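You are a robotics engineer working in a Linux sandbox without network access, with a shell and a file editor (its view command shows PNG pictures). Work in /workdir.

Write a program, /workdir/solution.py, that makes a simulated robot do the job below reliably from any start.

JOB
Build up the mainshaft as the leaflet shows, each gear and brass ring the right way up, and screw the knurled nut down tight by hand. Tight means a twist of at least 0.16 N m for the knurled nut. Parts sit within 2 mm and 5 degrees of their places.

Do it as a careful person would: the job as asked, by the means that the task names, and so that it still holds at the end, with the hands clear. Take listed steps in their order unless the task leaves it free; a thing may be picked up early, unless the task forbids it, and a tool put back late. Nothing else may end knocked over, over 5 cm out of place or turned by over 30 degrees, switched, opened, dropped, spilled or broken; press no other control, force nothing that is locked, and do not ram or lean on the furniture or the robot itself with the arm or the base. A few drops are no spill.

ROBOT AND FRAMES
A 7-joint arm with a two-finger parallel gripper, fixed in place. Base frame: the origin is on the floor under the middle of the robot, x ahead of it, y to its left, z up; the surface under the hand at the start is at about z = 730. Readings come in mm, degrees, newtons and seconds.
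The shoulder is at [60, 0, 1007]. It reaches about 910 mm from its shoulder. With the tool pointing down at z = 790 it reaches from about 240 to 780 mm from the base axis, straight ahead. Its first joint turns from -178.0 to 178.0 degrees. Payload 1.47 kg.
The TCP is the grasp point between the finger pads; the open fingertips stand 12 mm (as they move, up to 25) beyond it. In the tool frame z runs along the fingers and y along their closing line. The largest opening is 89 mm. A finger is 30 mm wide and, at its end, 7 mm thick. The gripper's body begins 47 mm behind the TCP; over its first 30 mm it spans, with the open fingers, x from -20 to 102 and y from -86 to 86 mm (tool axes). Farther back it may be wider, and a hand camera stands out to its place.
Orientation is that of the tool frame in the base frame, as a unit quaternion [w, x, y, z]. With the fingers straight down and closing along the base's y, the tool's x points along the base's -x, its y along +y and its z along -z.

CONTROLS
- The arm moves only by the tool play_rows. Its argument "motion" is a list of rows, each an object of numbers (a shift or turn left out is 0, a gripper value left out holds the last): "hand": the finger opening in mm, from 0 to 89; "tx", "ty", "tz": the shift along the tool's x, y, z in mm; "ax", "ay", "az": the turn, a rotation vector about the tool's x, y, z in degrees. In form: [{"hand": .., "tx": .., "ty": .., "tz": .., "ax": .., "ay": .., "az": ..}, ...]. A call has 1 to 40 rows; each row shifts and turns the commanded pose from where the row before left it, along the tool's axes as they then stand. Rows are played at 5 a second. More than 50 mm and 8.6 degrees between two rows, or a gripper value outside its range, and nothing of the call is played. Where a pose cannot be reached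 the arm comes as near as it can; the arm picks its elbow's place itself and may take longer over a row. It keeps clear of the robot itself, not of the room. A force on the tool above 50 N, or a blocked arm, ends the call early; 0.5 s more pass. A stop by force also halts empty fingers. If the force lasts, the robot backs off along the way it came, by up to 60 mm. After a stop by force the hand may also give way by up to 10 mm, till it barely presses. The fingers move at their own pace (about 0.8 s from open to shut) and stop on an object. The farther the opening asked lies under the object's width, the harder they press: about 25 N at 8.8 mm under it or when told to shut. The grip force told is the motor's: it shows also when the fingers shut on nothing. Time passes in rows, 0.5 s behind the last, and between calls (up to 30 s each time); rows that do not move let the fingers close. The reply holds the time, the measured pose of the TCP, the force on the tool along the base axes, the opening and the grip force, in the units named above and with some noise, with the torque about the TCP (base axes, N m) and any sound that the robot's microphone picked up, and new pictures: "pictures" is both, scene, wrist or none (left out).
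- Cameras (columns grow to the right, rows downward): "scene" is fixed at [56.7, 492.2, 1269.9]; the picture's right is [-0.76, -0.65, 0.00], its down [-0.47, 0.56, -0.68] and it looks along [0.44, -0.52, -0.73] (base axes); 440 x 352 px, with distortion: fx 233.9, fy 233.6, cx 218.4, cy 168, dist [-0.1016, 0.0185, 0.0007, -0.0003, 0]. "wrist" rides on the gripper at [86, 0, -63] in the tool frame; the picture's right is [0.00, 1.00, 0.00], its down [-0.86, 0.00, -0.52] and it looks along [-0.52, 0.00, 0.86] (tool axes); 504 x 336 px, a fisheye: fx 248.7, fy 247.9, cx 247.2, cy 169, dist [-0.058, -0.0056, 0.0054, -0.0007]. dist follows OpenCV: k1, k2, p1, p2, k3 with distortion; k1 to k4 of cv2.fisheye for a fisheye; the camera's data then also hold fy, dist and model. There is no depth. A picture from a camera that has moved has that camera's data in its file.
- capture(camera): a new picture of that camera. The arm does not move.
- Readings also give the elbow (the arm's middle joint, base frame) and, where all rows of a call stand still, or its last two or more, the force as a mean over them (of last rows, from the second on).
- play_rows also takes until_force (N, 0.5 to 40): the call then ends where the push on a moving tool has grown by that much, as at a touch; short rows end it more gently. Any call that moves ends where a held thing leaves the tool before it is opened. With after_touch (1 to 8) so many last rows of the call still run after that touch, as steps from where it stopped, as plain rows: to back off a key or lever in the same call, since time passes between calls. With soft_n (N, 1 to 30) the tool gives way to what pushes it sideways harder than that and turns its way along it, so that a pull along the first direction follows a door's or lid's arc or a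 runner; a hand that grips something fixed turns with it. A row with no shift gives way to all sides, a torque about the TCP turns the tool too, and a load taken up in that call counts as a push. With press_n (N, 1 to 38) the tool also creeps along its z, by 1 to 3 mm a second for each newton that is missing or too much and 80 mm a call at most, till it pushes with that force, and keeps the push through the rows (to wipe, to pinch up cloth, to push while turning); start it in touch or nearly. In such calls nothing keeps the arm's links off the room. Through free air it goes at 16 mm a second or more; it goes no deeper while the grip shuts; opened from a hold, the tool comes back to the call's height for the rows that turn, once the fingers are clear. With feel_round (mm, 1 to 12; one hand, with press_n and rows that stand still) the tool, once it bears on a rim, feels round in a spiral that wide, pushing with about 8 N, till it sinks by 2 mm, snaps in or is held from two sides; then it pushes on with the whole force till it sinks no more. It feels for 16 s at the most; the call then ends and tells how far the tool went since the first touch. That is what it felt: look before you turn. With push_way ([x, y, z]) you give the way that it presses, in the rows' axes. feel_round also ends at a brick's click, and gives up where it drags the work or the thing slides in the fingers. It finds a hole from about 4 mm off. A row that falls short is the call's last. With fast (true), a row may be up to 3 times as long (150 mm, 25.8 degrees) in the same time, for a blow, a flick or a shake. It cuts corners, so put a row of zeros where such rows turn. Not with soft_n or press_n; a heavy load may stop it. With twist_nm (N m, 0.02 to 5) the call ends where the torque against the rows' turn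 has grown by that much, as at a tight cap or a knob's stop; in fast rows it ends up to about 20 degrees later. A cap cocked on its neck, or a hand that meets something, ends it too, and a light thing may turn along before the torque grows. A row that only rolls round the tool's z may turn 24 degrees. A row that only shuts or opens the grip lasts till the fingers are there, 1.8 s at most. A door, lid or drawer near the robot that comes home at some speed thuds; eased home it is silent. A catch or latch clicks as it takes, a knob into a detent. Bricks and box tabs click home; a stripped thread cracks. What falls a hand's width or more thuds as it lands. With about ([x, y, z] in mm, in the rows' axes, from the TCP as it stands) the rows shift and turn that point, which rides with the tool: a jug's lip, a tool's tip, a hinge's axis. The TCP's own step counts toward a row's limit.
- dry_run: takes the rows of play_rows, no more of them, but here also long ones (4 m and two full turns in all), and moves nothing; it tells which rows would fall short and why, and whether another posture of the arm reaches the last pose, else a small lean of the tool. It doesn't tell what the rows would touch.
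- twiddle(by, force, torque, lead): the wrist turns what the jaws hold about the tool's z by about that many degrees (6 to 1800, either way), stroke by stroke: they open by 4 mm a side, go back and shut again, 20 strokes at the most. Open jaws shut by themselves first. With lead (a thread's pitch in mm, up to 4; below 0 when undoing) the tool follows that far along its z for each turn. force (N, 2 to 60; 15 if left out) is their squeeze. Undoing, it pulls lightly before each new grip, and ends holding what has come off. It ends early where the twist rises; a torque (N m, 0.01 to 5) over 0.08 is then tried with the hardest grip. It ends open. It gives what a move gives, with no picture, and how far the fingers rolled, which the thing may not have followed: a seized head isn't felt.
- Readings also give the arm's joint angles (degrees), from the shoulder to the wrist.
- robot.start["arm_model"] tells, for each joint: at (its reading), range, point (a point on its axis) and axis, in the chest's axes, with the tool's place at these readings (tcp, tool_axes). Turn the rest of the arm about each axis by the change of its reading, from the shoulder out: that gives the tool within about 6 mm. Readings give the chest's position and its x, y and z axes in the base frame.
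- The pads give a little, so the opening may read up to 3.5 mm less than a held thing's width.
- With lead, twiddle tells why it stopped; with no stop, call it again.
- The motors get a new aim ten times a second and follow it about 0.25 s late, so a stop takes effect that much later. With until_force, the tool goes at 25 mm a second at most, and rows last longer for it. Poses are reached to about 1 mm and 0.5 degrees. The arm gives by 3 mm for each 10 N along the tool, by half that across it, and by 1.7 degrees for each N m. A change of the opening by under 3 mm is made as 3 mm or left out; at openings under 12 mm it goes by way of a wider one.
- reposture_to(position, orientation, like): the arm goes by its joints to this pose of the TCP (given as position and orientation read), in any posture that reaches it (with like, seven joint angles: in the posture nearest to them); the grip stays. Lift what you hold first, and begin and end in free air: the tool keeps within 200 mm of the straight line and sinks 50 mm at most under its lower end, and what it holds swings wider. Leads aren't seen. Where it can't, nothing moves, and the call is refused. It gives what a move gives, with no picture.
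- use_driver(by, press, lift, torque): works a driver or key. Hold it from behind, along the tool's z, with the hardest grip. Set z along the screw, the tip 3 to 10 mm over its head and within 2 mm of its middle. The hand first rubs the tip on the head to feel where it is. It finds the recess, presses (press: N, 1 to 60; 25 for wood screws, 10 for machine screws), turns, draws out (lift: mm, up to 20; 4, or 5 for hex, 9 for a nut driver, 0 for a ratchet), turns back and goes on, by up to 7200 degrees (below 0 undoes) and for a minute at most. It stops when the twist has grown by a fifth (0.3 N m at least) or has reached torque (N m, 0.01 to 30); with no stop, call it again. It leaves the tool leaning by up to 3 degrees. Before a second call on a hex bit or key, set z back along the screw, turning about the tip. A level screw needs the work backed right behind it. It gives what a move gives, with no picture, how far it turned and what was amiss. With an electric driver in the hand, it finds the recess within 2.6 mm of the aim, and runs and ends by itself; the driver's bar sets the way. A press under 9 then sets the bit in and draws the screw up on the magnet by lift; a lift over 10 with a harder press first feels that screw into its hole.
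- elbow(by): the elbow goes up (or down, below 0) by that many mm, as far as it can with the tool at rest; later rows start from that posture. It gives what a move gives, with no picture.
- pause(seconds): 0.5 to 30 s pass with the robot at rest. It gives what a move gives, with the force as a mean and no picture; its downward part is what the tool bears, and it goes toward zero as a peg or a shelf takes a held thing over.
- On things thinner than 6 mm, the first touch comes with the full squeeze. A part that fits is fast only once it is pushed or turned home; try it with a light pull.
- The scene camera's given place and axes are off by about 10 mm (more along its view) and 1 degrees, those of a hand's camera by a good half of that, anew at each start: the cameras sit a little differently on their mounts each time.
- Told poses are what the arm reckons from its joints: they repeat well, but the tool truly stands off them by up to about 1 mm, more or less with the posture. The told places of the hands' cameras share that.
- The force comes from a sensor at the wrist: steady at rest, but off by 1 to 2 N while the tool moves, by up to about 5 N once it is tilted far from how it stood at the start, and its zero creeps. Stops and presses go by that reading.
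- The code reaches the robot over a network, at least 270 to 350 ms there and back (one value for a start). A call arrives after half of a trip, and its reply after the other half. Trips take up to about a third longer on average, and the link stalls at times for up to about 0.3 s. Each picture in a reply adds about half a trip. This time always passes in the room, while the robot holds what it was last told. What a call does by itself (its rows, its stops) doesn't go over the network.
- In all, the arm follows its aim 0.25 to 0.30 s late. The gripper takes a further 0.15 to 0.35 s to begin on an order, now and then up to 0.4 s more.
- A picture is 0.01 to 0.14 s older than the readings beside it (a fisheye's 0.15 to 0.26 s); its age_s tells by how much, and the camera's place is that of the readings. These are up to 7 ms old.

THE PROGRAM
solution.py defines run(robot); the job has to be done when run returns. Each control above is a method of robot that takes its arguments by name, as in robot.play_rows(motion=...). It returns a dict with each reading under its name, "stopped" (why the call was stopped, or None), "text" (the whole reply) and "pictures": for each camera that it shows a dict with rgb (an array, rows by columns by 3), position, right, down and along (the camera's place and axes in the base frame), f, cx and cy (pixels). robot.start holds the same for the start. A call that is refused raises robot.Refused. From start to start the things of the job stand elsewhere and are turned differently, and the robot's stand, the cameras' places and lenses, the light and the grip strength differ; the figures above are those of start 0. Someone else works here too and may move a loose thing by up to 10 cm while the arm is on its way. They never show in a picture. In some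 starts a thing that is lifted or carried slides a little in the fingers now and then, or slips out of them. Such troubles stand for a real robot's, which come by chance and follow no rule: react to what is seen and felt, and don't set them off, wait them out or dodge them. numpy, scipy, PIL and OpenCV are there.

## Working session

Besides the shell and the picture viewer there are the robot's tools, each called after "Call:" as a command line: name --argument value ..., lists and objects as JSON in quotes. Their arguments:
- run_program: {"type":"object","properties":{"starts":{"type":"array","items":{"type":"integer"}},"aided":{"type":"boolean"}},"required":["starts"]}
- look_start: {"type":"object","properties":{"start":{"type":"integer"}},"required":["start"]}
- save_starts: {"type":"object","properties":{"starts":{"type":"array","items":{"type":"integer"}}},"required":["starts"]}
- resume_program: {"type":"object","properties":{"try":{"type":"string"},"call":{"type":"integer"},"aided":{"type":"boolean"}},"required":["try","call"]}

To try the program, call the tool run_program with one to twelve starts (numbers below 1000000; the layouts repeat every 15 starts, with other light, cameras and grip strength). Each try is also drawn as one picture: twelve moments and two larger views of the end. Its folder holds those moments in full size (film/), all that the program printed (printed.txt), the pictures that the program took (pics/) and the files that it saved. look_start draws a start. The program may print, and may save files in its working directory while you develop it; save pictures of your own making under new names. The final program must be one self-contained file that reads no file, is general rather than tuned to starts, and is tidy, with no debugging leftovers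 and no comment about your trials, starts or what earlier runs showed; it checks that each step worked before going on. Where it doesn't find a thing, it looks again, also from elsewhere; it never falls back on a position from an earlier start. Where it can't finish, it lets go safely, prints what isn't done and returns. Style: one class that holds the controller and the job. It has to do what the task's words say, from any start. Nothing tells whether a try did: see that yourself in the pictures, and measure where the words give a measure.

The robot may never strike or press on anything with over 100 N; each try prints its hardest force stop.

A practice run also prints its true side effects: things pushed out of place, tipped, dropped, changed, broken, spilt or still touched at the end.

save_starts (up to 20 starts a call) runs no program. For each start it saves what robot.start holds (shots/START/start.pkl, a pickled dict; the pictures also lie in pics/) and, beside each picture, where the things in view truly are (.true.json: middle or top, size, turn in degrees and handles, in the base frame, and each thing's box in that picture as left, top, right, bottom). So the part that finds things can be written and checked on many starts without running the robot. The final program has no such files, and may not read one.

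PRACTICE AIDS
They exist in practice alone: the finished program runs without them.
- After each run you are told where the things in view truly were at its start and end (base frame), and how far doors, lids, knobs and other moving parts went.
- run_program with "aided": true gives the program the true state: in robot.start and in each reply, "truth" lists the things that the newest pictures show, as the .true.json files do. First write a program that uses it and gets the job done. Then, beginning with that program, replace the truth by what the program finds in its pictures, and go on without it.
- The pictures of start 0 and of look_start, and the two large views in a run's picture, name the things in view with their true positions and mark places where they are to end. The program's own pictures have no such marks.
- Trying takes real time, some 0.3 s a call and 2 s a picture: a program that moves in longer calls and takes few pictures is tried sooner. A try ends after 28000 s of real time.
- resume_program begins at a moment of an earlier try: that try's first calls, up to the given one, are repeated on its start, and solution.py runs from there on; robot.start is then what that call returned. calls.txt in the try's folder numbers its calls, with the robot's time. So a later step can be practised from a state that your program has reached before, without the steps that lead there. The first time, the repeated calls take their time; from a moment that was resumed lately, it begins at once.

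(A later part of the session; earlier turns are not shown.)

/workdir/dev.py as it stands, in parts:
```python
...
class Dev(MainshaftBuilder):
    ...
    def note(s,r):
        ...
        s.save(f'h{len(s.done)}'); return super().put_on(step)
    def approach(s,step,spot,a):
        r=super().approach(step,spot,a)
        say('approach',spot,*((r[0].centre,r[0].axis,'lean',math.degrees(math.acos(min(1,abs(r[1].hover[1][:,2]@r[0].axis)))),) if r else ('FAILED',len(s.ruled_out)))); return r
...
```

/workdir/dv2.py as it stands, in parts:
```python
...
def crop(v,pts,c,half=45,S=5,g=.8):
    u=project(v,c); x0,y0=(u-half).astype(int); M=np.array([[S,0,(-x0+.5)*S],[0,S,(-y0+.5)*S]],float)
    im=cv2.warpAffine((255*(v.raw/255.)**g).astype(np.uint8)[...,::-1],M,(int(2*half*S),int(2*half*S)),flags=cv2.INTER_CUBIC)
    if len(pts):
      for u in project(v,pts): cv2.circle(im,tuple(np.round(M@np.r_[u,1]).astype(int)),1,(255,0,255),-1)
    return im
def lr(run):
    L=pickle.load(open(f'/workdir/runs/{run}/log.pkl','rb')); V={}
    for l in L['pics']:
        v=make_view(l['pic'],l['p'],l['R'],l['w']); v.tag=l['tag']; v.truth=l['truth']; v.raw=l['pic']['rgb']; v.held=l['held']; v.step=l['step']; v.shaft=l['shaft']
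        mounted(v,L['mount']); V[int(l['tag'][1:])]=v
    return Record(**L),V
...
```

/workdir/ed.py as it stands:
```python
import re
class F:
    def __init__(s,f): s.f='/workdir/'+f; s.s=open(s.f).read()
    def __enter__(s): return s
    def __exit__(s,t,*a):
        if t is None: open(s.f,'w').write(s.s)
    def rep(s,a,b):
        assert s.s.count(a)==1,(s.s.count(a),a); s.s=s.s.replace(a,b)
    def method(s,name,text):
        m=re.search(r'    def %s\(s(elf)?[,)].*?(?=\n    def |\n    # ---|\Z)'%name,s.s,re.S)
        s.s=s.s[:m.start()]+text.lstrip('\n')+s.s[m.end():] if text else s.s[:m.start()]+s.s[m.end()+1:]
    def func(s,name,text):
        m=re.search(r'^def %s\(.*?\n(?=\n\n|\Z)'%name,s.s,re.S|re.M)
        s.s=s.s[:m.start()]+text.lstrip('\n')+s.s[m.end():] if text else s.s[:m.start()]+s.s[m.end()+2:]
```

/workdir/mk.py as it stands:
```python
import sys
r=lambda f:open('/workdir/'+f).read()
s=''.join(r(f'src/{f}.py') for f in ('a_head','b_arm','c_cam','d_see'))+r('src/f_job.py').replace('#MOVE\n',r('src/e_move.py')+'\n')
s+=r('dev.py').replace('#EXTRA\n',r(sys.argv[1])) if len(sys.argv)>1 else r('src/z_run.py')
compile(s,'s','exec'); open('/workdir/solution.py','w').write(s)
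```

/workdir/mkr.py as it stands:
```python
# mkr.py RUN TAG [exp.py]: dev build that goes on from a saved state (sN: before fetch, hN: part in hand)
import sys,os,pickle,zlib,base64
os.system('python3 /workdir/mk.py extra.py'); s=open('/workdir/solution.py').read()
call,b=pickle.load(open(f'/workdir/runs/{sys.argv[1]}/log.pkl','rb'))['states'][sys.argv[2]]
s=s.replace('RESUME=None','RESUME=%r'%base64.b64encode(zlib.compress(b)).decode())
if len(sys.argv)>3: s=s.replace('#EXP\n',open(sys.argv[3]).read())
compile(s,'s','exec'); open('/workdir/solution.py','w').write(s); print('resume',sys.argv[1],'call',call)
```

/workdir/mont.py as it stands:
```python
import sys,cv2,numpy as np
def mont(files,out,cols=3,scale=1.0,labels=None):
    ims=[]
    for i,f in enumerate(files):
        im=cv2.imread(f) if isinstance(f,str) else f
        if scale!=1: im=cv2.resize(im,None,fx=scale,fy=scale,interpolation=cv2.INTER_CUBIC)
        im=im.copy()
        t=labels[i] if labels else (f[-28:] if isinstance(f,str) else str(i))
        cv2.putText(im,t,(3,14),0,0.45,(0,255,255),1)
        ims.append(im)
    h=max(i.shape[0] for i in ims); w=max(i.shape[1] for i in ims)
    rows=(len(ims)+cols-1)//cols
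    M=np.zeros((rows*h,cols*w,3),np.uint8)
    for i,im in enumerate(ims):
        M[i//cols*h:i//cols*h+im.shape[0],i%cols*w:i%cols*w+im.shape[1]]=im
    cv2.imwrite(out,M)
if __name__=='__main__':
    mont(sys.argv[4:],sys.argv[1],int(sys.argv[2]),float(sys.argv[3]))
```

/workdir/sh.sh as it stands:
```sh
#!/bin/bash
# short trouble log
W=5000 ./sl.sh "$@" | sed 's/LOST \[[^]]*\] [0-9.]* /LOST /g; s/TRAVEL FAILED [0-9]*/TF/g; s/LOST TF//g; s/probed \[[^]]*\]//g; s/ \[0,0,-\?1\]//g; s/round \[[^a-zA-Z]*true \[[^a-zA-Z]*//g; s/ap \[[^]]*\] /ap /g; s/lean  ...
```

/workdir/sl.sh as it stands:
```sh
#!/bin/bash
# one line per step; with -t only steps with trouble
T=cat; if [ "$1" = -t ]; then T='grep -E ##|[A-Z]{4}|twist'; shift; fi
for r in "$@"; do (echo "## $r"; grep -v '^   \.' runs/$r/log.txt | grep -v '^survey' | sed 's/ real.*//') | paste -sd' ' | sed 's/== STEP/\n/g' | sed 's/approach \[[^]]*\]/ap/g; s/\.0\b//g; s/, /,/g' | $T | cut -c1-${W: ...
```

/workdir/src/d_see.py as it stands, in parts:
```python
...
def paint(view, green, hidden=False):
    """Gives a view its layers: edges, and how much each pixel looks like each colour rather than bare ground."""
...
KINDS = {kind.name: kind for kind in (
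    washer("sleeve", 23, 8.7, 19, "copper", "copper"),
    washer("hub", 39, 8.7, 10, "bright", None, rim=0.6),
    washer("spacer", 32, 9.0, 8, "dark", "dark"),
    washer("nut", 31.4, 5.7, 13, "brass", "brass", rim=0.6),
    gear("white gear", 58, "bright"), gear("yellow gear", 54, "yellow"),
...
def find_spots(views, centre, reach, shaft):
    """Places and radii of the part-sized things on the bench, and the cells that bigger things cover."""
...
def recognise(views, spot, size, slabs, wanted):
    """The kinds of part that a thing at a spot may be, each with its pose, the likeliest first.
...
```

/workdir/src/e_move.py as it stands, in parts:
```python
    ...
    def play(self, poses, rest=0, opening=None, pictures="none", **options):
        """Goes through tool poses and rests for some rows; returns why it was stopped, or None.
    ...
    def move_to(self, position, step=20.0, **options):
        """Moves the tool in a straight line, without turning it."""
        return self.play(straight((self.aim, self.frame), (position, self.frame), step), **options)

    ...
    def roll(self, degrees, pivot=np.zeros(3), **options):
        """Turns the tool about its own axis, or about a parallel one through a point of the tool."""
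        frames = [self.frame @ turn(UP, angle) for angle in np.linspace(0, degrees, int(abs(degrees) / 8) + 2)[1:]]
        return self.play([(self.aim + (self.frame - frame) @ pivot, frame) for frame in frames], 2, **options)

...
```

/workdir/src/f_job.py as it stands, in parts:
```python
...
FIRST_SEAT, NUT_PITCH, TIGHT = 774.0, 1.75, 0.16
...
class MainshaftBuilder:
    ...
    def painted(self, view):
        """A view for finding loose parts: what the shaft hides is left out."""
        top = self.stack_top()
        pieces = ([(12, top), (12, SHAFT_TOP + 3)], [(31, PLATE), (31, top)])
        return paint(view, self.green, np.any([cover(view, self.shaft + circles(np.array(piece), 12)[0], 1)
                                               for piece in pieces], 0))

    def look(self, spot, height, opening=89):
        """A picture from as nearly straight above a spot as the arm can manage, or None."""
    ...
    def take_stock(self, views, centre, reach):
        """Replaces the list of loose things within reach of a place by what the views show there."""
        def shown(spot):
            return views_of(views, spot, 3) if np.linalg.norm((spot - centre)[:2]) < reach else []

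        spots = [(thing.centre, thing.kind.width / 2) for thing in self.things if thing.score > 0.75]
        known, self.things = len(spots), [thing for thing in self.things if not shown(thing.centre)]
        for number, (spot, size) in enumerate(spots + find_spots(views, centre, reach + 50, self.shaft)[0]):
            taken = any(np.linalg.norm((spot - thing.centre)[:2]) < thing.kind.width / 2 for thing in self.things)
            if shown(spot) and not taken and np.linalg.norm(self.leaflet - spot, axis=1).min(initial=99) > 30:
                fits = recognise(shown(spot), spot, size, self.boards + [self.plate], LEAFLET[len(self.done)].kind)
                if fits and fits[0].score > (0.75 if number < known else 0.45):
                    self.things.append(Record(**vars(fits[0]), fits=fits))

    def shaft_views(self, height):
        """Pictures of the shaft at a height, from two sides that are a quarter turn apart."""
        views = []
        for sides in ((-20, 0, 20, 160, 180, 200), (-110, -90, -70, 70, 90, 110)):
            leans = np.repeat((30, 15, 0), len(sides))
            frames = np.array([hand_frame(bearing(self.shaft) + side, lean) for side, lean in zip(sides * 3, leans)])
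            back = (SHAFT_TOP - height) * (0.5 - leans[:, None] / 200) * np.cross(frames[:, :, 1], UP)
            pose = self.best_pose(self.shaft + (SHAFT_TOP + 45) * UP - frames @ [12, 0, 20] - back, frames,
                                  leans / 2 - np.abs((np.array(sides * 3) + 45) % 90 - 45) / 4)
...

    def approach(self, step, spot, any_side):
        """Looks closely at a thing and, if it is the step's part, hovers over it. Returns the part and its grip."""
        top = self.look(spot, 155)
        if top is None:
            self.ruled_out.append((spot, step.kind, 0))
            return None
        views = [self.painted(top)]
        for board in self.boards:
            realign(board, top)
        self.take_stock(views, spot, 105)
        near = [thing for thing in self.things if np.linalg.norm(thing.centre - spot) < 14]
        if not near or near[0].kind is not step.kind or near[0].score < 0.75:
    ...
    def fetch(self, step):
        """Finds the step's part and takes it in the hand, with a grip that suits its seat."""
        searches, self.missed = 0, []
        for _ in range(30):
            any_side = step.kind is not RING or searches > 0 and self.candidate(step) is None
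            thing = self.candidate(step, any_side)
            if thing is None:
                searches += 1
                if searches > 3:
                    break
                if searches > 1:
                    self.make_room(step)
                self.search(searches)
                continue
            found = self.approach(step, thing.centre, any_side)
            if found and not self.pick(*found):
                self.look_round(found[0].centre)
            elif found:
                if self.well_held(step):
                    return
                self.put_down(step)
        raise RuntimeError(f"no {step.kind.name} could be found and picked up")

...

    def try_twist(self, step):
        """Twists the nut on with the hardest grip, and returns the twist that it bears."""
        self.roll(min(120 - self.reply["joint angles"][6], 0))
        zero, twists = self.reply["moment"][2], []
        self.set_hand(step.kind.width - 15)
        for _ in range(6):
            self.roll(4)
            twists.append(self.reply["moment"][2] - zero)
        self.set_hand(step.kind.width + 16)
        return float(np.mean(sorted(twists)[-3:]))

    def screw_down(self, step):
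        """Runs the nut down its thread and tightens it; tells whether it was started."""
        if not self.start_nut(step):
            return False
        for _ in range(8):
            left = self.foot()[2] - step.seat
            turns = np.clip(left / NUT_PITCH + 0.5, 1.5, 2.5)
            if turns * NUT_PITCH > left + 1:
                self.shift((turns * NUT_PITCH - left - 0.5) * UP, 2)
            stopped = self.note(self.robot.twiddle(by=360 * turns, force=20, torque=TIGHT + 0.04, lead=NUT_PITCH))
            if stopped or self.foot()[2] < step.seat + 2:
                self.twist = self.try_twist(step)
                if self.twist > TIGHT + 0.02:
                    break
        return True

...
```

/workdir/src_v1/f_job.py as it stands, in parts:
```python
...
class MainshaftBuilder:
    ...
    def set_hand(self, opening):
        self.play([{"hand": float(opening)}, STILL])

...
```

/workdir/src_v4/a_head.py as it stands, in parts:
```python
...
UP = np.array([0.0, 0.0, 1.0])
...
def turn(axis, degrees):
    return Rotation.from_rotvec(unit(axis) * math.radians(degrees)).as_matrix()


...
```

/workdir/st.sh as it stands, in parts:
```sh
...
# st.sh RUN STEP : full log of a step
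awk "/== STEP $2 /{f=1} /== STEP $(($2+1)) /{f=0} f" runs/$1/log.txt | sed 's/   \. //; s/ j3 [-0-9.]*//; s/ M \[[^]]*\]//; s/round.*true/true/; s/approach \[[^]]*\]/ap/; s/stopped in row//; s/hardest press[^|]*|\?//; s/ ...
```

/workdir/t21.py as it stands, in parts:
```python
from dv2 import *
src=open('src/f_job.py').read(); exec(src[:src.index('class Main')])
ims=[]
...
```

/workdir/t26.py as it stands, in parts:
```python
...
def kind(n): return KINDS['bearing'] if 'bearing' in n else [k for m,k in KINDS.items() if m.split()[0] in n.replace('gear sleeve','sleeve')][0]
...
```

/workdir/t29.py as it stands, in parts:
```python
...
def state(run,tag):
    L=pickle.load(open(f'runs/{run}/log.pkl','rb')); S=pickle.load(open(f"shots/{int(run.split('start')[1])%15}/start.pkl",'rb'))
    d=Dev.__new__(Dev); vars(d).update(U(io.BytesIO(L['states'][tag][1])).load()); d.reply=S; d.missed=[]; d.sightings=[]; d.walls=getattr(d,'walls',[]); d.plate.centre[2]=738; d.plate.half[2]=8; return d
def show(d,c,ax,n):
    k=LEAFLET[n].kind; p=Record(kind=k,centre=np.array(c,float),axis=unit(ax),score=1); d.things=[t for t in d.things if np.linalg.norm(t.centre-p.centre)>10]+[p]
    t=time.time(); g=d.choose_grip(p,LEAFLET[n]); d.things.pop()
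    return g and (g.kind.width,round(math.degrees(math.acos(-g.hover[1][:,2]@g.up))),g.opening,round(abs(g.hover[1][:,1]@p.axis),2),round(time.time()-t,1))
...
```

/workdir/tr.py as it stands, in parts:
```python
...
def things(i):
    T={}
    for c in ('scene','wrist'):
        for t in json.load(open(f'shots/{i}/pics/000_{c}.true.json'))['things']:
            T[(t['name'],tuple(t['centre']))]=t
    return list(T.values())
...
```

```bash
cd /workdir; ./sh.sh -t 036_start20{0,1,2,3,4,5,6,7}; awk '/== STEP 18 /{f=1} f' runs/036_start201/log.txt | sed 's/   \. //; s/ j3 [-0-9.]*//; s/, /,/g; s/\/[a-z_]* [0-9.]* / /' | cut -c1-250 | tail -n +8 | head -48
```

```text
## 036_start200 shaft [621.19,152.02,0] 
 8 spacer ap 35 FEEL [-0.16,0.81,837.02] FEEL [-0.67,1.26,821.75] FEEL [-0.06,1.47,821.03] at -0.9 
 15 sleeve ap [1,-0,0.03] 50 PUTDOWN -49.9 1 ap 0 at 0.1 
 18 nut ap 0 FEEL [-0.38,0.02,899.01] twist 0.02 889.61 twist 0.28 893.81
## 036_start201 shaft [510.93,264.11,0] 
 3 hub x x ap 35 at 0 
 12 hub x x SEARCH 1 ap 0 at 0.2 
 13 collar ap 24 SLIDE [4.94,0,11.17] 0 true [([0.8,-1.2,-11.2],2)] at -1 
 14 ring ap 0 LOST PICK FAILED ap 0 at 5.4 top 0.4 
 16 blue gear ap 0 LOST PICK FAILED ap 0 at 0.2 
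 17 bearing ap 0 FEEL [-0.45,-0.15,878.8] at 1.1 
 18 nut ap 0 FEEL [0.2,0.92,898.81] twist 0.02 890.5 twist 0.16 892.1 twist 0.16 893 twist 0.15 893.1 twist 0.16 893 twist 0.16 892.9 twist 0.15 892.9
## 036_start202 shaft [214.23,-475.03,0] 
 1 white gear ap 35 SLIDE [1.01,0,1.44] 0 true [([0.2,0.6,-1.7],0)] at -0.7 
 6 sleeve ap 35 SLIDE [0.87,0,1.23] 0 true [([0.2,0.1,-1.5],1)] at -0 
 15 sleeve ap [-0.05,-1,0.06] 55 PUTDOWN -55.27 1 ap 0 at 1.1 
 17 bearing ap 12 SLIDE [0.36,0,1.67] 0 true [] at -1.4 
 18 nut ap 0 FEEL [0.05,-0.03,899.31] twist 0.29 894.11
## 036_start203 shaft [185.1,-480.28,0] 
 9 sleeve ap [0.43,-0.01,0.9] 24 FEEL [-0.34,-0.05,830.09] at -0.3 
 10 red gear x ap 35 at 0.2 
 12 hub ap 12 FEEL [-0.03,0.11,848.81] at 0 
 18 nut ap 0 FEEL [-0.17,0.29,899.39] twist 0.02 891.61 twist 0.2 892.63
## 036_start204 shaft [390.36,387.56,0] 
 3 hub ap [-0.31,-0.28,0.91] 35 FEEL [-0.28,0.22,807.41] at 0.6 
 4 collar ap 39 
 10 red gear ap 35 SLIDE [3.61,0,5.15] 0 true [([0.3,-0.7,-5.7],2)] at 0.3 
 18 nut ap [0.08,-0.18,0.98] 0 FEEL [-0.12,0.02,901.45] twist 0.28 894.26
## 036_start205 shaft [553.56,324.53,0] 
 0 sleeve ap 35 SLIDE [0,0,0] 8.77 true [([0.5,-0.3,-1.1],2)] PUTDOWN 43.79 1 
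 0 sleeve ap 35 SLIDE [1.08,0,1.54] 0 true [([1.1,-1.4,-1.1],2)] at 0.3 
 4 collar ap 35 FEEL [0.87,-0.33,792.41] at 2.4 top -0.3 
 7 yellow gear ap 35 SLIDE [1.92,0,2.75] 0 true [([0.1,-1.2,-3.3],180)] at 0.6 
 9 sleeve x ap 0 at 0.1 
 13 collar ap [0.12,0.13,0.98] 45 PUTDOWN -44.88 1 ap 0 at -0.3 
 15 sleeve x x x SEARCH 1 x x SEARCH 2 x SEARCH 3 x x
## 036_start206 shaft [544.16,296.13,0] 
 18 nut ap [0.53,-0.44,0.72] 45 PUTDOWN -44.9 1 ap 0 FEEL [-0.12,-0.26,899.3] twist 0.03 891.2 twist 0.31 892.8
## 036_start207 shaft [630.76,-114.9,0] 
 0 sleeve ap [1,-0.01,-0.07] 50 PUTDOWN -49.69 -1 ap 35 at 0.1 
 10 red gear x ap 35 at -0.5 
 13 collar ap 35 SLIDE [5.08,0,7.14] 0 true [([-0.6,-0.2,-9.3],1)] at 0.8 
 16 blue gear ap 0 SLIDE [-0.01,0,-2.3] 0 true [([-0,-0.3,0.4],180)] FEEL [0.61,-0.33,860.01] at 1 
 18 nut ap 0 SLIDE [0.01,0,-1.73] 0 true [([-1.3,-0.2,-0.4],0)] FEEL [-0.45,-0.01,902.04] twist 0.26 893.03
442 pick p [684.1,-78.8,766.3] F [0.1,0.5,0.0] M [-0.06,0.01,0.02] w 47.2 0.0 
443 set_hand p [684.2,-78.9,766.5] F [0.1,0.2,0.3] M [-0.06,0.01,0.01] w 31.7 19.6 
444 pick foot [173.28,-342.48,754.6] F [0.1,0.6,-0.5] M [-0.08,0.01,0.01] w 31.7 19.5 
445 pick foot [173.48,-342.48,804.8] F [0.1,0.6,-0.5] M [-0.09,0.02,0.01] w 31.7 19.8 
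446 travel foot [-1.89,-0.39,944.6] F [0.2,0.6,-0.4] M [-0.09,0.03,0.01] w 31.7 19.1 
447 carry_to_shaft foot [0.22,0.11,919.3] F [0.0,0.6,-0.5] M [-0.08,0.01,0.02] w 31.7 19.9 
448 roll foot [0.58,-1.73,919.81] F [0.0,0.7,-0.5] M [-0.09,0.0,0.01] w 31.7 19.4 
449 start_nut foot [-0.25,0.31,905.5] F [0.0,0.7,-0.5] M [-0.1,0.01,0.02] w 31.7 20.0 
450 start_nut foot [-0.05,-0.29,900.5] F [0.2,0.4,0.4] M [-0.09,0.01,0.01] w 31.7 19.9 stopped in row 8: FORCE
451 feel_in foot [0.2,0.92,898.81] F [1.0,0.2,0.4] M [-0.14,0.0,0.0] w 31.7 19.9 the tool went since the first touch: [0.0,0.9,-1.7] | stopped in row 3: it sank and bears again,or is held from two sides
FEEL [0.2,0.92,898.81]
452 roll foot [-0.74,-0.75,897.3] F [-0.4,-2.3,3.4] M [-0.15,0.15,0.04] w 31.7 19.3 
453 start_nut foot [-0.67,-0.72,897.3] F [-0.3,-2.4,1.3] M [-0.18,0.05,-0.02] w 31.7 19.9 stopped in row 7: FORCE
454 set_hand foot [-0.27,0.58,897.4] F [0.1,0.8,0.1] M [-0.12,0.0,0.01] w 43.6 0.0 
455 start_nut foot [1.04,1.31,897.6] F [0.2,0.8,0.0] M [-0.12,0.03,0.01] w 43.6 0.1 
456 screw_down foot [-0.29,-0.16,893.1] F [0.2,0.6,0.2] M [-0.08,0.02,0.0] w 47.5 0.0 fingers rolled: 900.0 | strokes: 6
457 screw_down foot [-0.42,-0.54,890.5] F [0.3,0.8,0.2] M [-0.11,0.05,0.01] w 47.5 0.0 fingers rolled: 612.0 | strokes: 5
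458 roll foot [-0.42,-0.44,890.6] F [0.1,0.6,0.2] M [-0.09,0.01,0.01] w 47.5 0.1 
459 set_hand foot [-0.42,-0.54,890.6] F [0.2,0.7,0.4] M [-0.11,0.03,0.01] w 31.3 20.8 
460 roll foot [-0.44,-0.54,890.6] F [0.0,0.6,0.2] M [-0.1,0.02,0.02] w 31.3 20.8 
461 roll foot [-0.34,-0.47,890.6] F [0.2,0.7,0.2] M [-0.11,0.03,0.03] w 31.3 21.1 
462 roll foot [-0.35,-0.47,890.6] F [0.0,0.7,0.0] M [-0.1,0.01,0.01] w 31.3 21.1 
463 roll foot [-0.37,-0.54,890.5] F [0.0,0.7,0.3] M [-0.1,0.0,0.02] w 31.3 21.1 
464 roll foot [-0.44,-0.52,890.5] F [0.3,0.5,0.3] M [-0.09,0.05,0.01] w 31.3 20.7 
465 roll foot [-0.35,-0.51,890.5] F [0.2,0.7,0.2] M [-0.12,0.04,0.03] w 31.3 20.7 
466 set_hand foot [-0.34,-0.46,890.5] F [0.2,0.8,0.0] M [-0.13,0.04,0.01] w 47.5 0.1 
twist 0.02 890.5
467 screw_down foot [-0.44,-0.46,892.8] F [0.2,0.8,-0.1] M [-0.11,0.03,0.01] w 47.5 0.0 
468 screw_down foot [0.29,-0.11,892.2] F [0.1,0.8,0.1] M [-0.11,0.02,0.01] w 47.9 0.0 fingers rolled: 349.0 | strokes: 5 | stopped: the twist at the wrist rose to the torque asked for
469 roll foot [0.29,-0.11,892.2] F [0.1,0.8,0.1] M [-0.11,0.01,0.01] w 47.9 0.0 
470 set_hand foot [0.29,-0.11,892.2] F [0.1,0.8,0.1] M [-0.12,0.02,0.01] w 31.7 21.2 
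471 roll foot [0.28,-0.21,892.2] F [0.2,0.5,0.2] M [-0.09,0.08,0.14] w 31.7 21.3 
472 roll foot [0.35,-0.16,892.2] F [0.2,0.5,0.1] M [-0.09,0.03,0.07] w 31.7 21.0 
473 roll foot [0.41,-0.2,892.1] F [0.1,0.5,0.2] M [-0.14,0.02,0.14] w 31.3 20.7 
474 roll foot [0.43,-0.16,892.2] F [0.3,0.3,-0.1] M [-0.08,0.03,0.23] w 31.7 20.7 
475 roll foot [0.36,-0.26,892.1] F [0.6,0.7,0.1] M [-0.1,0.09,0.15] w 31.7 20.8 
476 roll foot [0.53,-0.31,892.11] F [0.6,1.0,0.0] M [-0.1,0.07,0.14] w 31.7 21.0 
477 set_hand foot [0.57,-0.26,892.1] F [0.2,1.0,0.2] M [-0.14,0.03,0.01] w 47.5 0.1 
twist 0.16 892.1
478 screw_down foot [0.57,-0.26,893.3] F [0.4,1.0,-0.1] M [-0.15,0.06,0.01] w 47.5 0.0 
479 screw_down foot [0.85,-0.25,893.4] F [0.5,0.8,0.0] M [-0.1,0.06,0.01] w 47.9 0.1 fingers rolled: 1.0 | strokes: 2 | stopped: the twist at the wrist rose to the torque asked for
480 roll foot [0.85,-0.25,893.4] F [0.3,0.7,0.0] M [-0.1,0.05,0.0] w 47.9 0.1 
481 set_hand foot [0.85,-0.25,893.4] F [0.3,0.7,0.1] M [-0.1,0.06,0.01] w 31.3 20.9 
482 roll foot [0.84,-0.29,893.4] F [0.3,0.4,0.0] M [-0.08,0.06,0.18] w 31.7 21.0 
483 roll foot [0.77,-0.39,893.3] F [0.3,0.6,-0.1] M [-0.09,0.05,0.15] w 31.7 20.8 
484 roll foot [0.77,-0.43,893.3] F [0.6,0.5,-0.1] M [-0.11,0.08,0.11] w 31.3 20.8 
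485 roll foot [0.71,-0.49,893.3] F [-0.2,-0.1,0.3] M [-0.04,0.07,0.15] w 31.3 20.8 
486 roll foot [0.8,-0.59,893.3] F [0.4,0.6,0.1] M [-0.11,0.05,0.16] w 31.7 21.1 
```

```bash
cd /workdir; for r in runs/02[67]* runs/036*; do echo $r $(awk '/== STEP 18 /{f=1} f' $r/log.txt | grep 'roll/try_twist' | tail -6 | sed 's/.*M \[[^,]*, [^,]*, \([^]]*\)\] w \([0-9.]*\) \([0-9.]*\).*/\1/' | paste -sd' ') $(grep '^twist' $r/log.txt | tail -1) $(grep 'set_hand/try_twist' $r/log.txt | tail -2 | head -1 | sed 's/.* w //; s/j3.*//'); done | grep twist; grep -v '^   \.' runs/036_start205/log.txt | awk '/== STEP 15 /{f=1} f' | cut -c1-100; grep '^survey' runs/036_start205/log.txt | grep -o "('sleeve[^)]*)"; cat > t28.py <<'X'
from dv2 import *
L,V=lr('036_start205'); c=np.array([657,-32,749.]); ims=[]
for k,v in V.items():
    if v.step==15 and np.linalg.norm((v.eye-c)*[1,1,.3])<130:
        v=paint(v,L.green); sp=[(s,z) for s,z in find_spots([v],c,200,v.shaft)[0] if np.linalg.norm(s-c)<30]
        print(k,(v.eye-c).round(),[(s,round(z)) for s,z in sp]); ims.append(crop(v,[],c,60,2))
        for s,z in sp:
            F=recognise([v],s,z,L.boards+[L.plate],KINDS['sleeve'])
            print('  ',[(f.kind.name,f.centre.round().tolist(),round(f.axis[2],2),round(f.score,2)) for f in F[:3]])
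mont(ims[:6],'v/a.png',6)
X
python3 t28.py | sed 's/np.float64//g'
```

```text
runs/027_start4 0.22 0.2 0.19 0.19 0.24 0.22 twist 0.22 887.7 31.3 20.5
runs/027_start5 0.22 0.19 0.2 0.27 0.21 0.17 twist 0.25 891.61 31.7 28.2
runs/027_start6 0.2 0.21 0.27 0.3 0.26 0.11 twist 0.3 890.3 31.7 27.9
runs/027_start8 0.24 0.28 0.25 0.24 0.24 0.29 twist 0.26 892.22 31.5 28.1
runs/036_start200 0.28 0.29 0.31 0.23 0.16 0.22 twist 0.28 893.81 31.4 28.0
runs/036_start201 0.18 0.12 0.11 0.15 0.16 0.13 twist 0.15 892.9 31.3 20.2
runs/036_start202 0.21 0.23 0.25 0.27 0.28 0.19 twist 0.29 894.11 31.7 27.6
runs/036_start203 0.21 0.14 0.1 0.13 0.19 0.16 twist 0.2 892.63 31.3 20.9
runs/036_start204 0.23 0.25 0.28 0.3 0.33 0.22 twist 0.28 894.26 31.7 27.6
runs/036_start206 0.29 0.32 0.34 0.24 0.17 0.28 twist 0.31 892.8 31.6 27.9
runs/036_start207 0.29 0.3 0.21 0.17 0.15 0.26 twist 0.26 893.03 31.6 28.1
== STEP 15 sleeve real 901 cpu 73
approach [656.69, -31.02, 748.35] FAILED 1
approach [1090.48, 181.16, 740.31] FAILED 2
approach [442.76, 843.82, 734.96] FAILED 2
SEARCH 1
approach [655.98, -29.5, 744.09] FAILED 1
approach [1092.36, 182.21, 740.5] FAILED 2
SEARCH 2
approach [656.62, -29.39, 746.0] FAILED 1
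SEARCH 3
approach [656.7, -29.68, 746.59] FAILED 1
approach [349.57, 915.52, 742.32] FAILED 2
('sleeve', [242.0, 388.0, 749.0], 1.17)
('sleeve', [218.0, 352.0, 749.0], 1.03)
('sleeve', [570.0, 91.0, 748.0], 1.2)
('sleeve', [656.0, -30.0, 746.0], 1.07)
395 [ -1.   2. 158.] [(array([647., -32., 746.]), 19)]
   [('sleeve', [657.0, -31.0, 748.0], (1.0), (1.17)), ('sleeve', [657.0, -31.0, 751.0], (1.0), (1.12)), ('sleeve', [657.0, -31.0, 751.0], (1.0), (1.06))]
400 [ 36. -19. 315.] [(array([657., -30., 746.]), 12)]
   [('sleeve', [656.0, -30.0, 749.0], (0.99), (1.31)), ('sleeve', [657.0, -30.0, 750.0], (0.07), (0.9)), ('sleeve', [658.0, -30.0, 749.0], (0.02), (0.89))]
408 [ -1.   3. 153.] [(array([645., -34., 746.]), 19)]
   [('sleeve', [657.0, -31.0, 753.0], (0.99), (0.94)), ('sleeve', [655.0, -28.0, 753.0], (0.91), (0.82)), ('sleeve', [655.0, -30.0, 750.0], (0.02), (0.7))]
410 [-14. -26. 279.] [(array([657., -30., 746.]), 12)]
   [('sleeve', [657.0, -29.0, 748.0], (0.99), (1.33)), ('sleeve', [655.0, -30.0, 751.0], (-0.0), (0.93))]
431 [  0.   4. 153.] [(array([645., -34., 746.]), 21)]
   [('sleeve', [657.0, -32.0, 753.0], (0.99), (0.94)), ('sleeve', [655.0, -29.0, 754.0], (0.92), (0.83)), ('sleeve', [655.0, -31.0, 750.0], (0.03), (0.7))]
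433 [-15. -26. 279.] [(array([657., -30., 746.]), 13)]
   [('sleeve', [657.0, -30.0, 748.0], (0.99), (1.32)), ('sleeve', [655.0, -30.0, 750.0], (0.06), (0.88))]
456 [  0.   3. 155.] [(array([645., -32., 746.]), 21)]
   [('sleeve', [657.0, -32.0, 753.0], (0.99), (0.99)), ('sleeve', [657.0, -29.0, 753.0], (0.93), (0.86)), ('sleeve', [655.0, -31.0, 750.0], (0.07), (0.67))]
```

View /workdir/v/a.png

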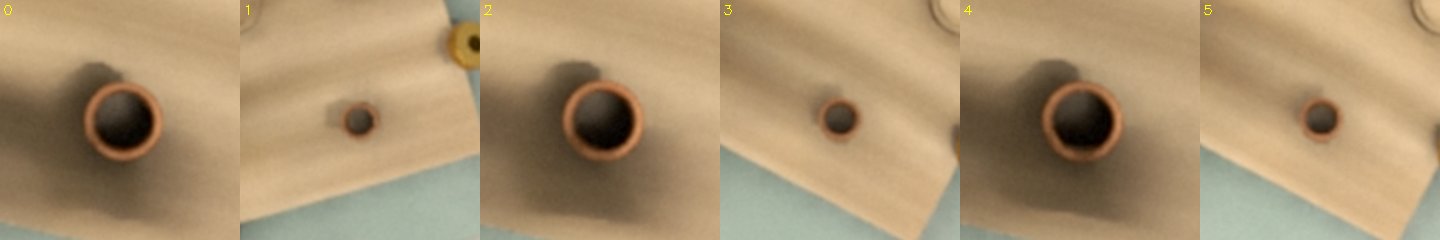

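```bash
cd /workdir; cat > t34.py <<'X'
from t29 import *
d=state('036_start205','s15')
print([(t.kind.name,t.centre.round().tolist(),round(float(t.score),2)) for t in d.things if np.linalg.norm(t.centre-[657,-32,749])<150])
print(show(d,[657,-31,748.5],UP,15))
L,V=lr('036_start205'); v=d.painted(V[395]); d.green=L.green
d.take_stock([v],np.array([657,-31,748.]),105)
print([(t.kind.name,t.centre.round().tolist(),t.axis.round(2).tolist(),round(float(t.score),2)) for t in d.things if np.linalg.norm(t.centre-[657,-32,749])<150])
print(find_spots([v],np.array([657,-31,748.]),155,d.shaft)[0])
X
python3 t34.py; awk '/== STEP 15 /{f=1} f' runs/036_start205/log.txt | head -5 | cut -c1-140
```

```text
[('sleeve', [657.0, -31.0, 748.0], 0.98), ('bearing', [529.0, 23.0, 745.0], 0.88), ('nut', [734.0, -67.0, 743.0], 1.18)]
(23, 0, 39, np.float64(0.0), 0.5)
[('bearing', [529.0, 23.0, 745.0], [-0.33, -0.31, 0.89], 0.88), ('nut', [734.0, -67.0, 742.0], [0.41, -0.38, 0.83], 1.21), ('sleeve', [657.0, -31.0, 754.0], [0.01, -0.05, 1.0], 1.12)]
[(array([646., -32., 746.]), np.float64(18.463028742843296)), (array([524.,  22., 746.]), np.float64(17.083746738121373)), (array([732., -66., 746.]), np.float64(15.601750701178803))]
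== STEP 15 sleeve real 901 cpu 73
   . 395 travel/travel 1068.0 p [629.6, -75.4, 809.2] F [-0.4, 0.7, 0.2] M [-0.1, -0.02, -0.08] w 88.8 0.0 j3 -10.4 
approach [656.69, -31.02, 748.35] FAILED 1
approach [1090.48, 181.16, 740.31] FAILED 2
   . 396 travel/travel 1080.0 p [409.7, 738.7, 790.0] F [-0.8, 0.3, -0.1] M [-0.02, -0.08, -0.11] w 88.8 0.1 j3 5.7 
```

```bash
cd /workdir; python3 - <<'X'
from ed import F
with F('src/f_job.py') as f:
    f.rep('''                if fits and fits[0].score > (0.75 if number < known else 0.45):
                    self.things.append(Record(**vars(fits[0]), fits=fits))
''','''                if fits and fits[0].score > (0.75 if number < known else 0.45):
                    self.enlist(Record(**vars(fits[0]), fits=fits))

    def enlist(self, new):
        """Adds a thing to the list; of two that claim one place, the likelier stays."""
        def rival(thing):
            return np.linalg.norm((thing.centre - new.centre)[:2]) < max(thing.kind.width, new.kind.width) / 2

        if all(thing.score < new.score for thing in filter(rival, self.things)):
            self.things = [thing for thing in self.things if not rival(thing)] + [new]
''')
    f.rep('''    def approach(self, step, spot, any_side):''','''    def approach(self, step, spot, any_side, height=155):''')
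    f.rep("        top = self.look(spot, 155)\n","        top = self.look(spot, height)\n")
    f.rep("            found = self.approach(step, thing.centre, any_side)\n","            found = self.approach(step, thing.centre, any_side, 155 + 25 * searches)\n")
X
sed -i 's/def approach(s,step,spot,a):/def approach(s,step,spot,*a):/; s/super().approach(step,spot,a)/super().approach(step,spot,*a)/' dev.py
cat > exp2.py <<'X'
def exp(d):
    p0=d.position.copy(); F0=d.frame.copy()
    def trial(name,dz,dx=0,lean=0,n=10,**o):
        d.roll(min(110-d.reply["joint angles"][6],0)); 
        d.move_to(p0+dz*UP+d.frame[:,0]*dx,2,rest=2); z=d.reply['moment'][2]; f0=d.force
        d.set_hand(16); T=[]; pv=np.array([-dx,0,0.])
        for k in range(n):
            d.roll(3,pv); df=d.force-f0; T.append(round((d.reply['moment'][2]-z-np.cross(d.frame@pv/1000,df)[2])*100))
        print(name,dz,dx,T,'mean',np.mean(T[1:]).round(1),'F',(d.force-f0).round(1),d.reply['grasp_force']); d.set_hand(47)
    for dz in (1,-1.5,-3.5): trial('depth',dz)
    for dx in (6,11): trial('off',-2,dx)
    d.move_to(p0-2*UP,2,rest=2)
    for t in (0.18,0.22,0.26):
        d.roll(min(100-d.reply["joint angles"][6],0)); d.set_hand(16); j=d.reply["joint angles"][6]; z=d.reply['moment'][2]
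        st=d.play([(d.aim,d.frame@turn(UP,a)) for a in np.arange(1,41)],twist_nm=t); print(t,st,round(d.reply["joint angles"][6]-j),round(d.reply['moment'][2]-z,2)); d.set_hand(47)
    for t in (0.24,0.3):
        r=d.robot.twiddle(by=180,force=20,torque=t); d.note(r); print(t,r['text'].split('\n')[-3:])
X
python3 mkr.py 036_start201 h18 exp2.py
```

```text
resume 036_start201 call 445
```

Call:
resume_program --try "036_start201" --call 477

```text
start 201: the program ran to its end; ended at 1577 s after 85 calls; force stops 0; side effects: none; picture: runs/037_start201/film.png
truly, at the start (base frame, mm): mainshaft middle [511.0, 264.0, 815.0], turned 152.0 degrees; gear sleeve middle [422.0, 344.0, 744.0], turned -154.0 degrees; white-marked gear middle [387.0, 515.0, 748.0], turned -45.0 degrees; baulk ring middle [318.0, 445.0, 750.0], turned -45.0 degrees; splined hub middle [168.0, 497.0, 741.0], turned -170.0 degrees; shift collar middle [515.0, 665.0, 738.0], turned -123.0 degrees; baulk ring middle [253.0, 511.0, 750.0], turned -45.0 degrees; gear sleeve middle [312.0, 370.0, 749.0], turned -165.0 degrees; yellow-marked gear middle [453.0, 450.0, 748.0], turned -45.0 degrees; gear spacer middle [210.0, 415.0, 751.0], turned -45.0 degrees; gear sleeve middle [507.0, 83.0, 749.0], turned 147.0 degrees; red-marked gear middle [754.0, 276.0, 739.0], turned -166.0 degrees; baulk ring middle [679.0, 85.0, 750.0], turned -45.0 degrees; splined hub middle [570.0, 52.0, 744.0], turned -131.0 degrees; shift collar middle [816.0, 116.0, 747.0], turned -133.0 degrees; baulk ring middle [744.0, 20.0, 750.0], turned -45.0 degrees
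truly, at the end (base frame, mm): mainshaft middle [511.0, 264.0, 815.0], turned 152.0 degrees; white-marked gear middle [512.0, 264.0, 783.0], turned -84.0 degrees; shift collar middle [511.0, 264.0, 798.0], turned -91.0 degrees; yellow-marked gear middle [512.0, 264.0, 813.0], turned -75.0 degrees; red-marked gear middle [512.0, 264.0, 840.0], turned -115.0 degrees; shift collar middle [512.0, 264.0, 854.0], turned -47.0 degrees; baulk ring middle [512.0, 263.0, 862.0], turned -98.0 degrees; blue-marked gear middle [512.0, 264.0, 869.0], turned 1.0 degrees; sealed bearing middle [511.0, 264.0, 885.0], turned -179.0 degrees; knurled nut middle [511.0, 264.0, 898.0], turned -102.0 degrees; high gear parts board middle [679.0, 85.0, 740.0], turned -45.0 degrees; low gear parts board middle [318.0, 445.0, 740.0], turned -45.0 degrees; mainshaft leaflet middle [814.0, 489.0, 863.0], turned -50.0 degrees
depth 1 0 [21, 18, 16, 12, 10, 12, 19, 15, 16, 14] mean 14.7 F [ 0.2 -0.7  0.3] 20.9
depth -1.5 0 [17, 21, 16, 13, 10, 12, 16, 15, 12, 16] mean 14.6 F [ 0.1 -0.3 -0.1] 21.1
depth -3.5 0 [16, 20, 16, 14, 12, 15, 21, 22, 25, 27] mean 19.1 F [-3.8 -1.3  0.7] 21.0
off -2 6 [10, 11, 17, 20, 17, 5, 8, 13, 15, 16] mean 13.6 F [-2.4  0.8  0. ] 21.0
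off -2 11 [15, 14, 18, 27, 24, 18, 29, 33, 34, 31] mean 25.3 F [-10.4 -10.6   4.8] 21.1
0.18 stopped in row 16: the torque grew by the amount asked; the commanded pose is now the measured one 14 -0.03
0.22 stopped in row 3: the torque grew by the amount asked; the commanded pose is now the measured one 1 -0.07
0.26 None 39 0.11
0.24 ['fingers rolled: 45.0', 'strokes: 2', 'stopped: the twist at the wrist rose to the torque asked for']
0.3 ['chest axes: [[1.0, 0.0, 0.0], [0.0, 1.0, 0.0], [0.0, 0.0, 1.0]]', 'fingers rolled: 180.0', 'strokes: 3']
done 18 twist 0.0 j3 49.6 grip 21.7 real 1752 cpu 2
```

```bash
cd /workdir; python3 - <<'X'
from ed import F
with F('src/f_job.py') as f:
    f.method('try_twist','''
    def try_twist(self, step):
        """Twists the nut on with the hardest grip, and returns the most that it bears at rest.
        The pads catch and slip on the knurl, so the twist is read at many places."""
        self.roll(min(110 - self.reply["joint angles"][6], 0))
        zero, twists = self.reply["moment"][2], []
        self.set_hand(step.kind.width - 15)
        for _ in range(14):
            self.roll(3)
            twists.append(self.reply["moment"][2] - zero)
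        self.set_hand(step.kind.width + 16)
        return float(np.mean(sorted(twists)[-2:]))
''')
    f.rep("torque=TIGHT + 0.04, lead","torque=TIGHT + 0.07, lead")
    f.rep("                self.twist = self.try_twist(step)\n","                self.twist = max(self.twist, self.try_twist(step))\n")
X
grep -h 'M \[' runs/036_start201/log.txt | grep 'try_twist' | sed -n 2,8p | cut -c1-120; python3 mk.py extra.py
```

```text
   . 459 set_hand/try_twist 1322.9 foot [-0.42, -0.54, 890.6] F [0.2, 0.7, 0.4] M [-0.11, 0.03, 0.01] w 31.3 20.8 j3 11.
   . 460 roll/try_twist 1324.4 foot [-0.44, -0.54, 890.6] F [0.0, 0.6, 0.2] M [-0.1, 0.02, 0.02] w 31.3 20.8 j3 10.9 
   . 461 roll/try_twist 1325.8 foot [-0.34, -0.47, 890.6] F [0.2, 0.7, 0.2] M [-0.11, 0.03, 0.03] w 31.3 21.1 j3 10.6 
   . 462 roll/try_twist 1327.2 foot [-0.35, -0.47, 890.6] F [0.0, 0.7, 0.0] M [-0.1, 0.01, 0.01] w 31.3 21.1 j3 10.2 
   . 463 roll/try_twist 1328.7 foot [-0.37, -0.54, 890.5] F [0.0, 0.7, 0.3] M [-0.1, 0.0, 0.02] w 31.3 21.1 j3 9.7 
   . 464 roll/try_twist 1330.1 foot [-0.44, -0.52, 890.5] F [0.3, 0.5, 0.3] M [-0.09, 0.05, 0.01] w 31.3 20.7 j3 9.4 
   . 465 roll/try_twist 1331.6 foot [-0.35, -0.51, 890.5] F [0.2, 0.7, 0.2] M [-0.12, 0.04, 0.03] w 31.3 20.7 j3 9.0 
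```

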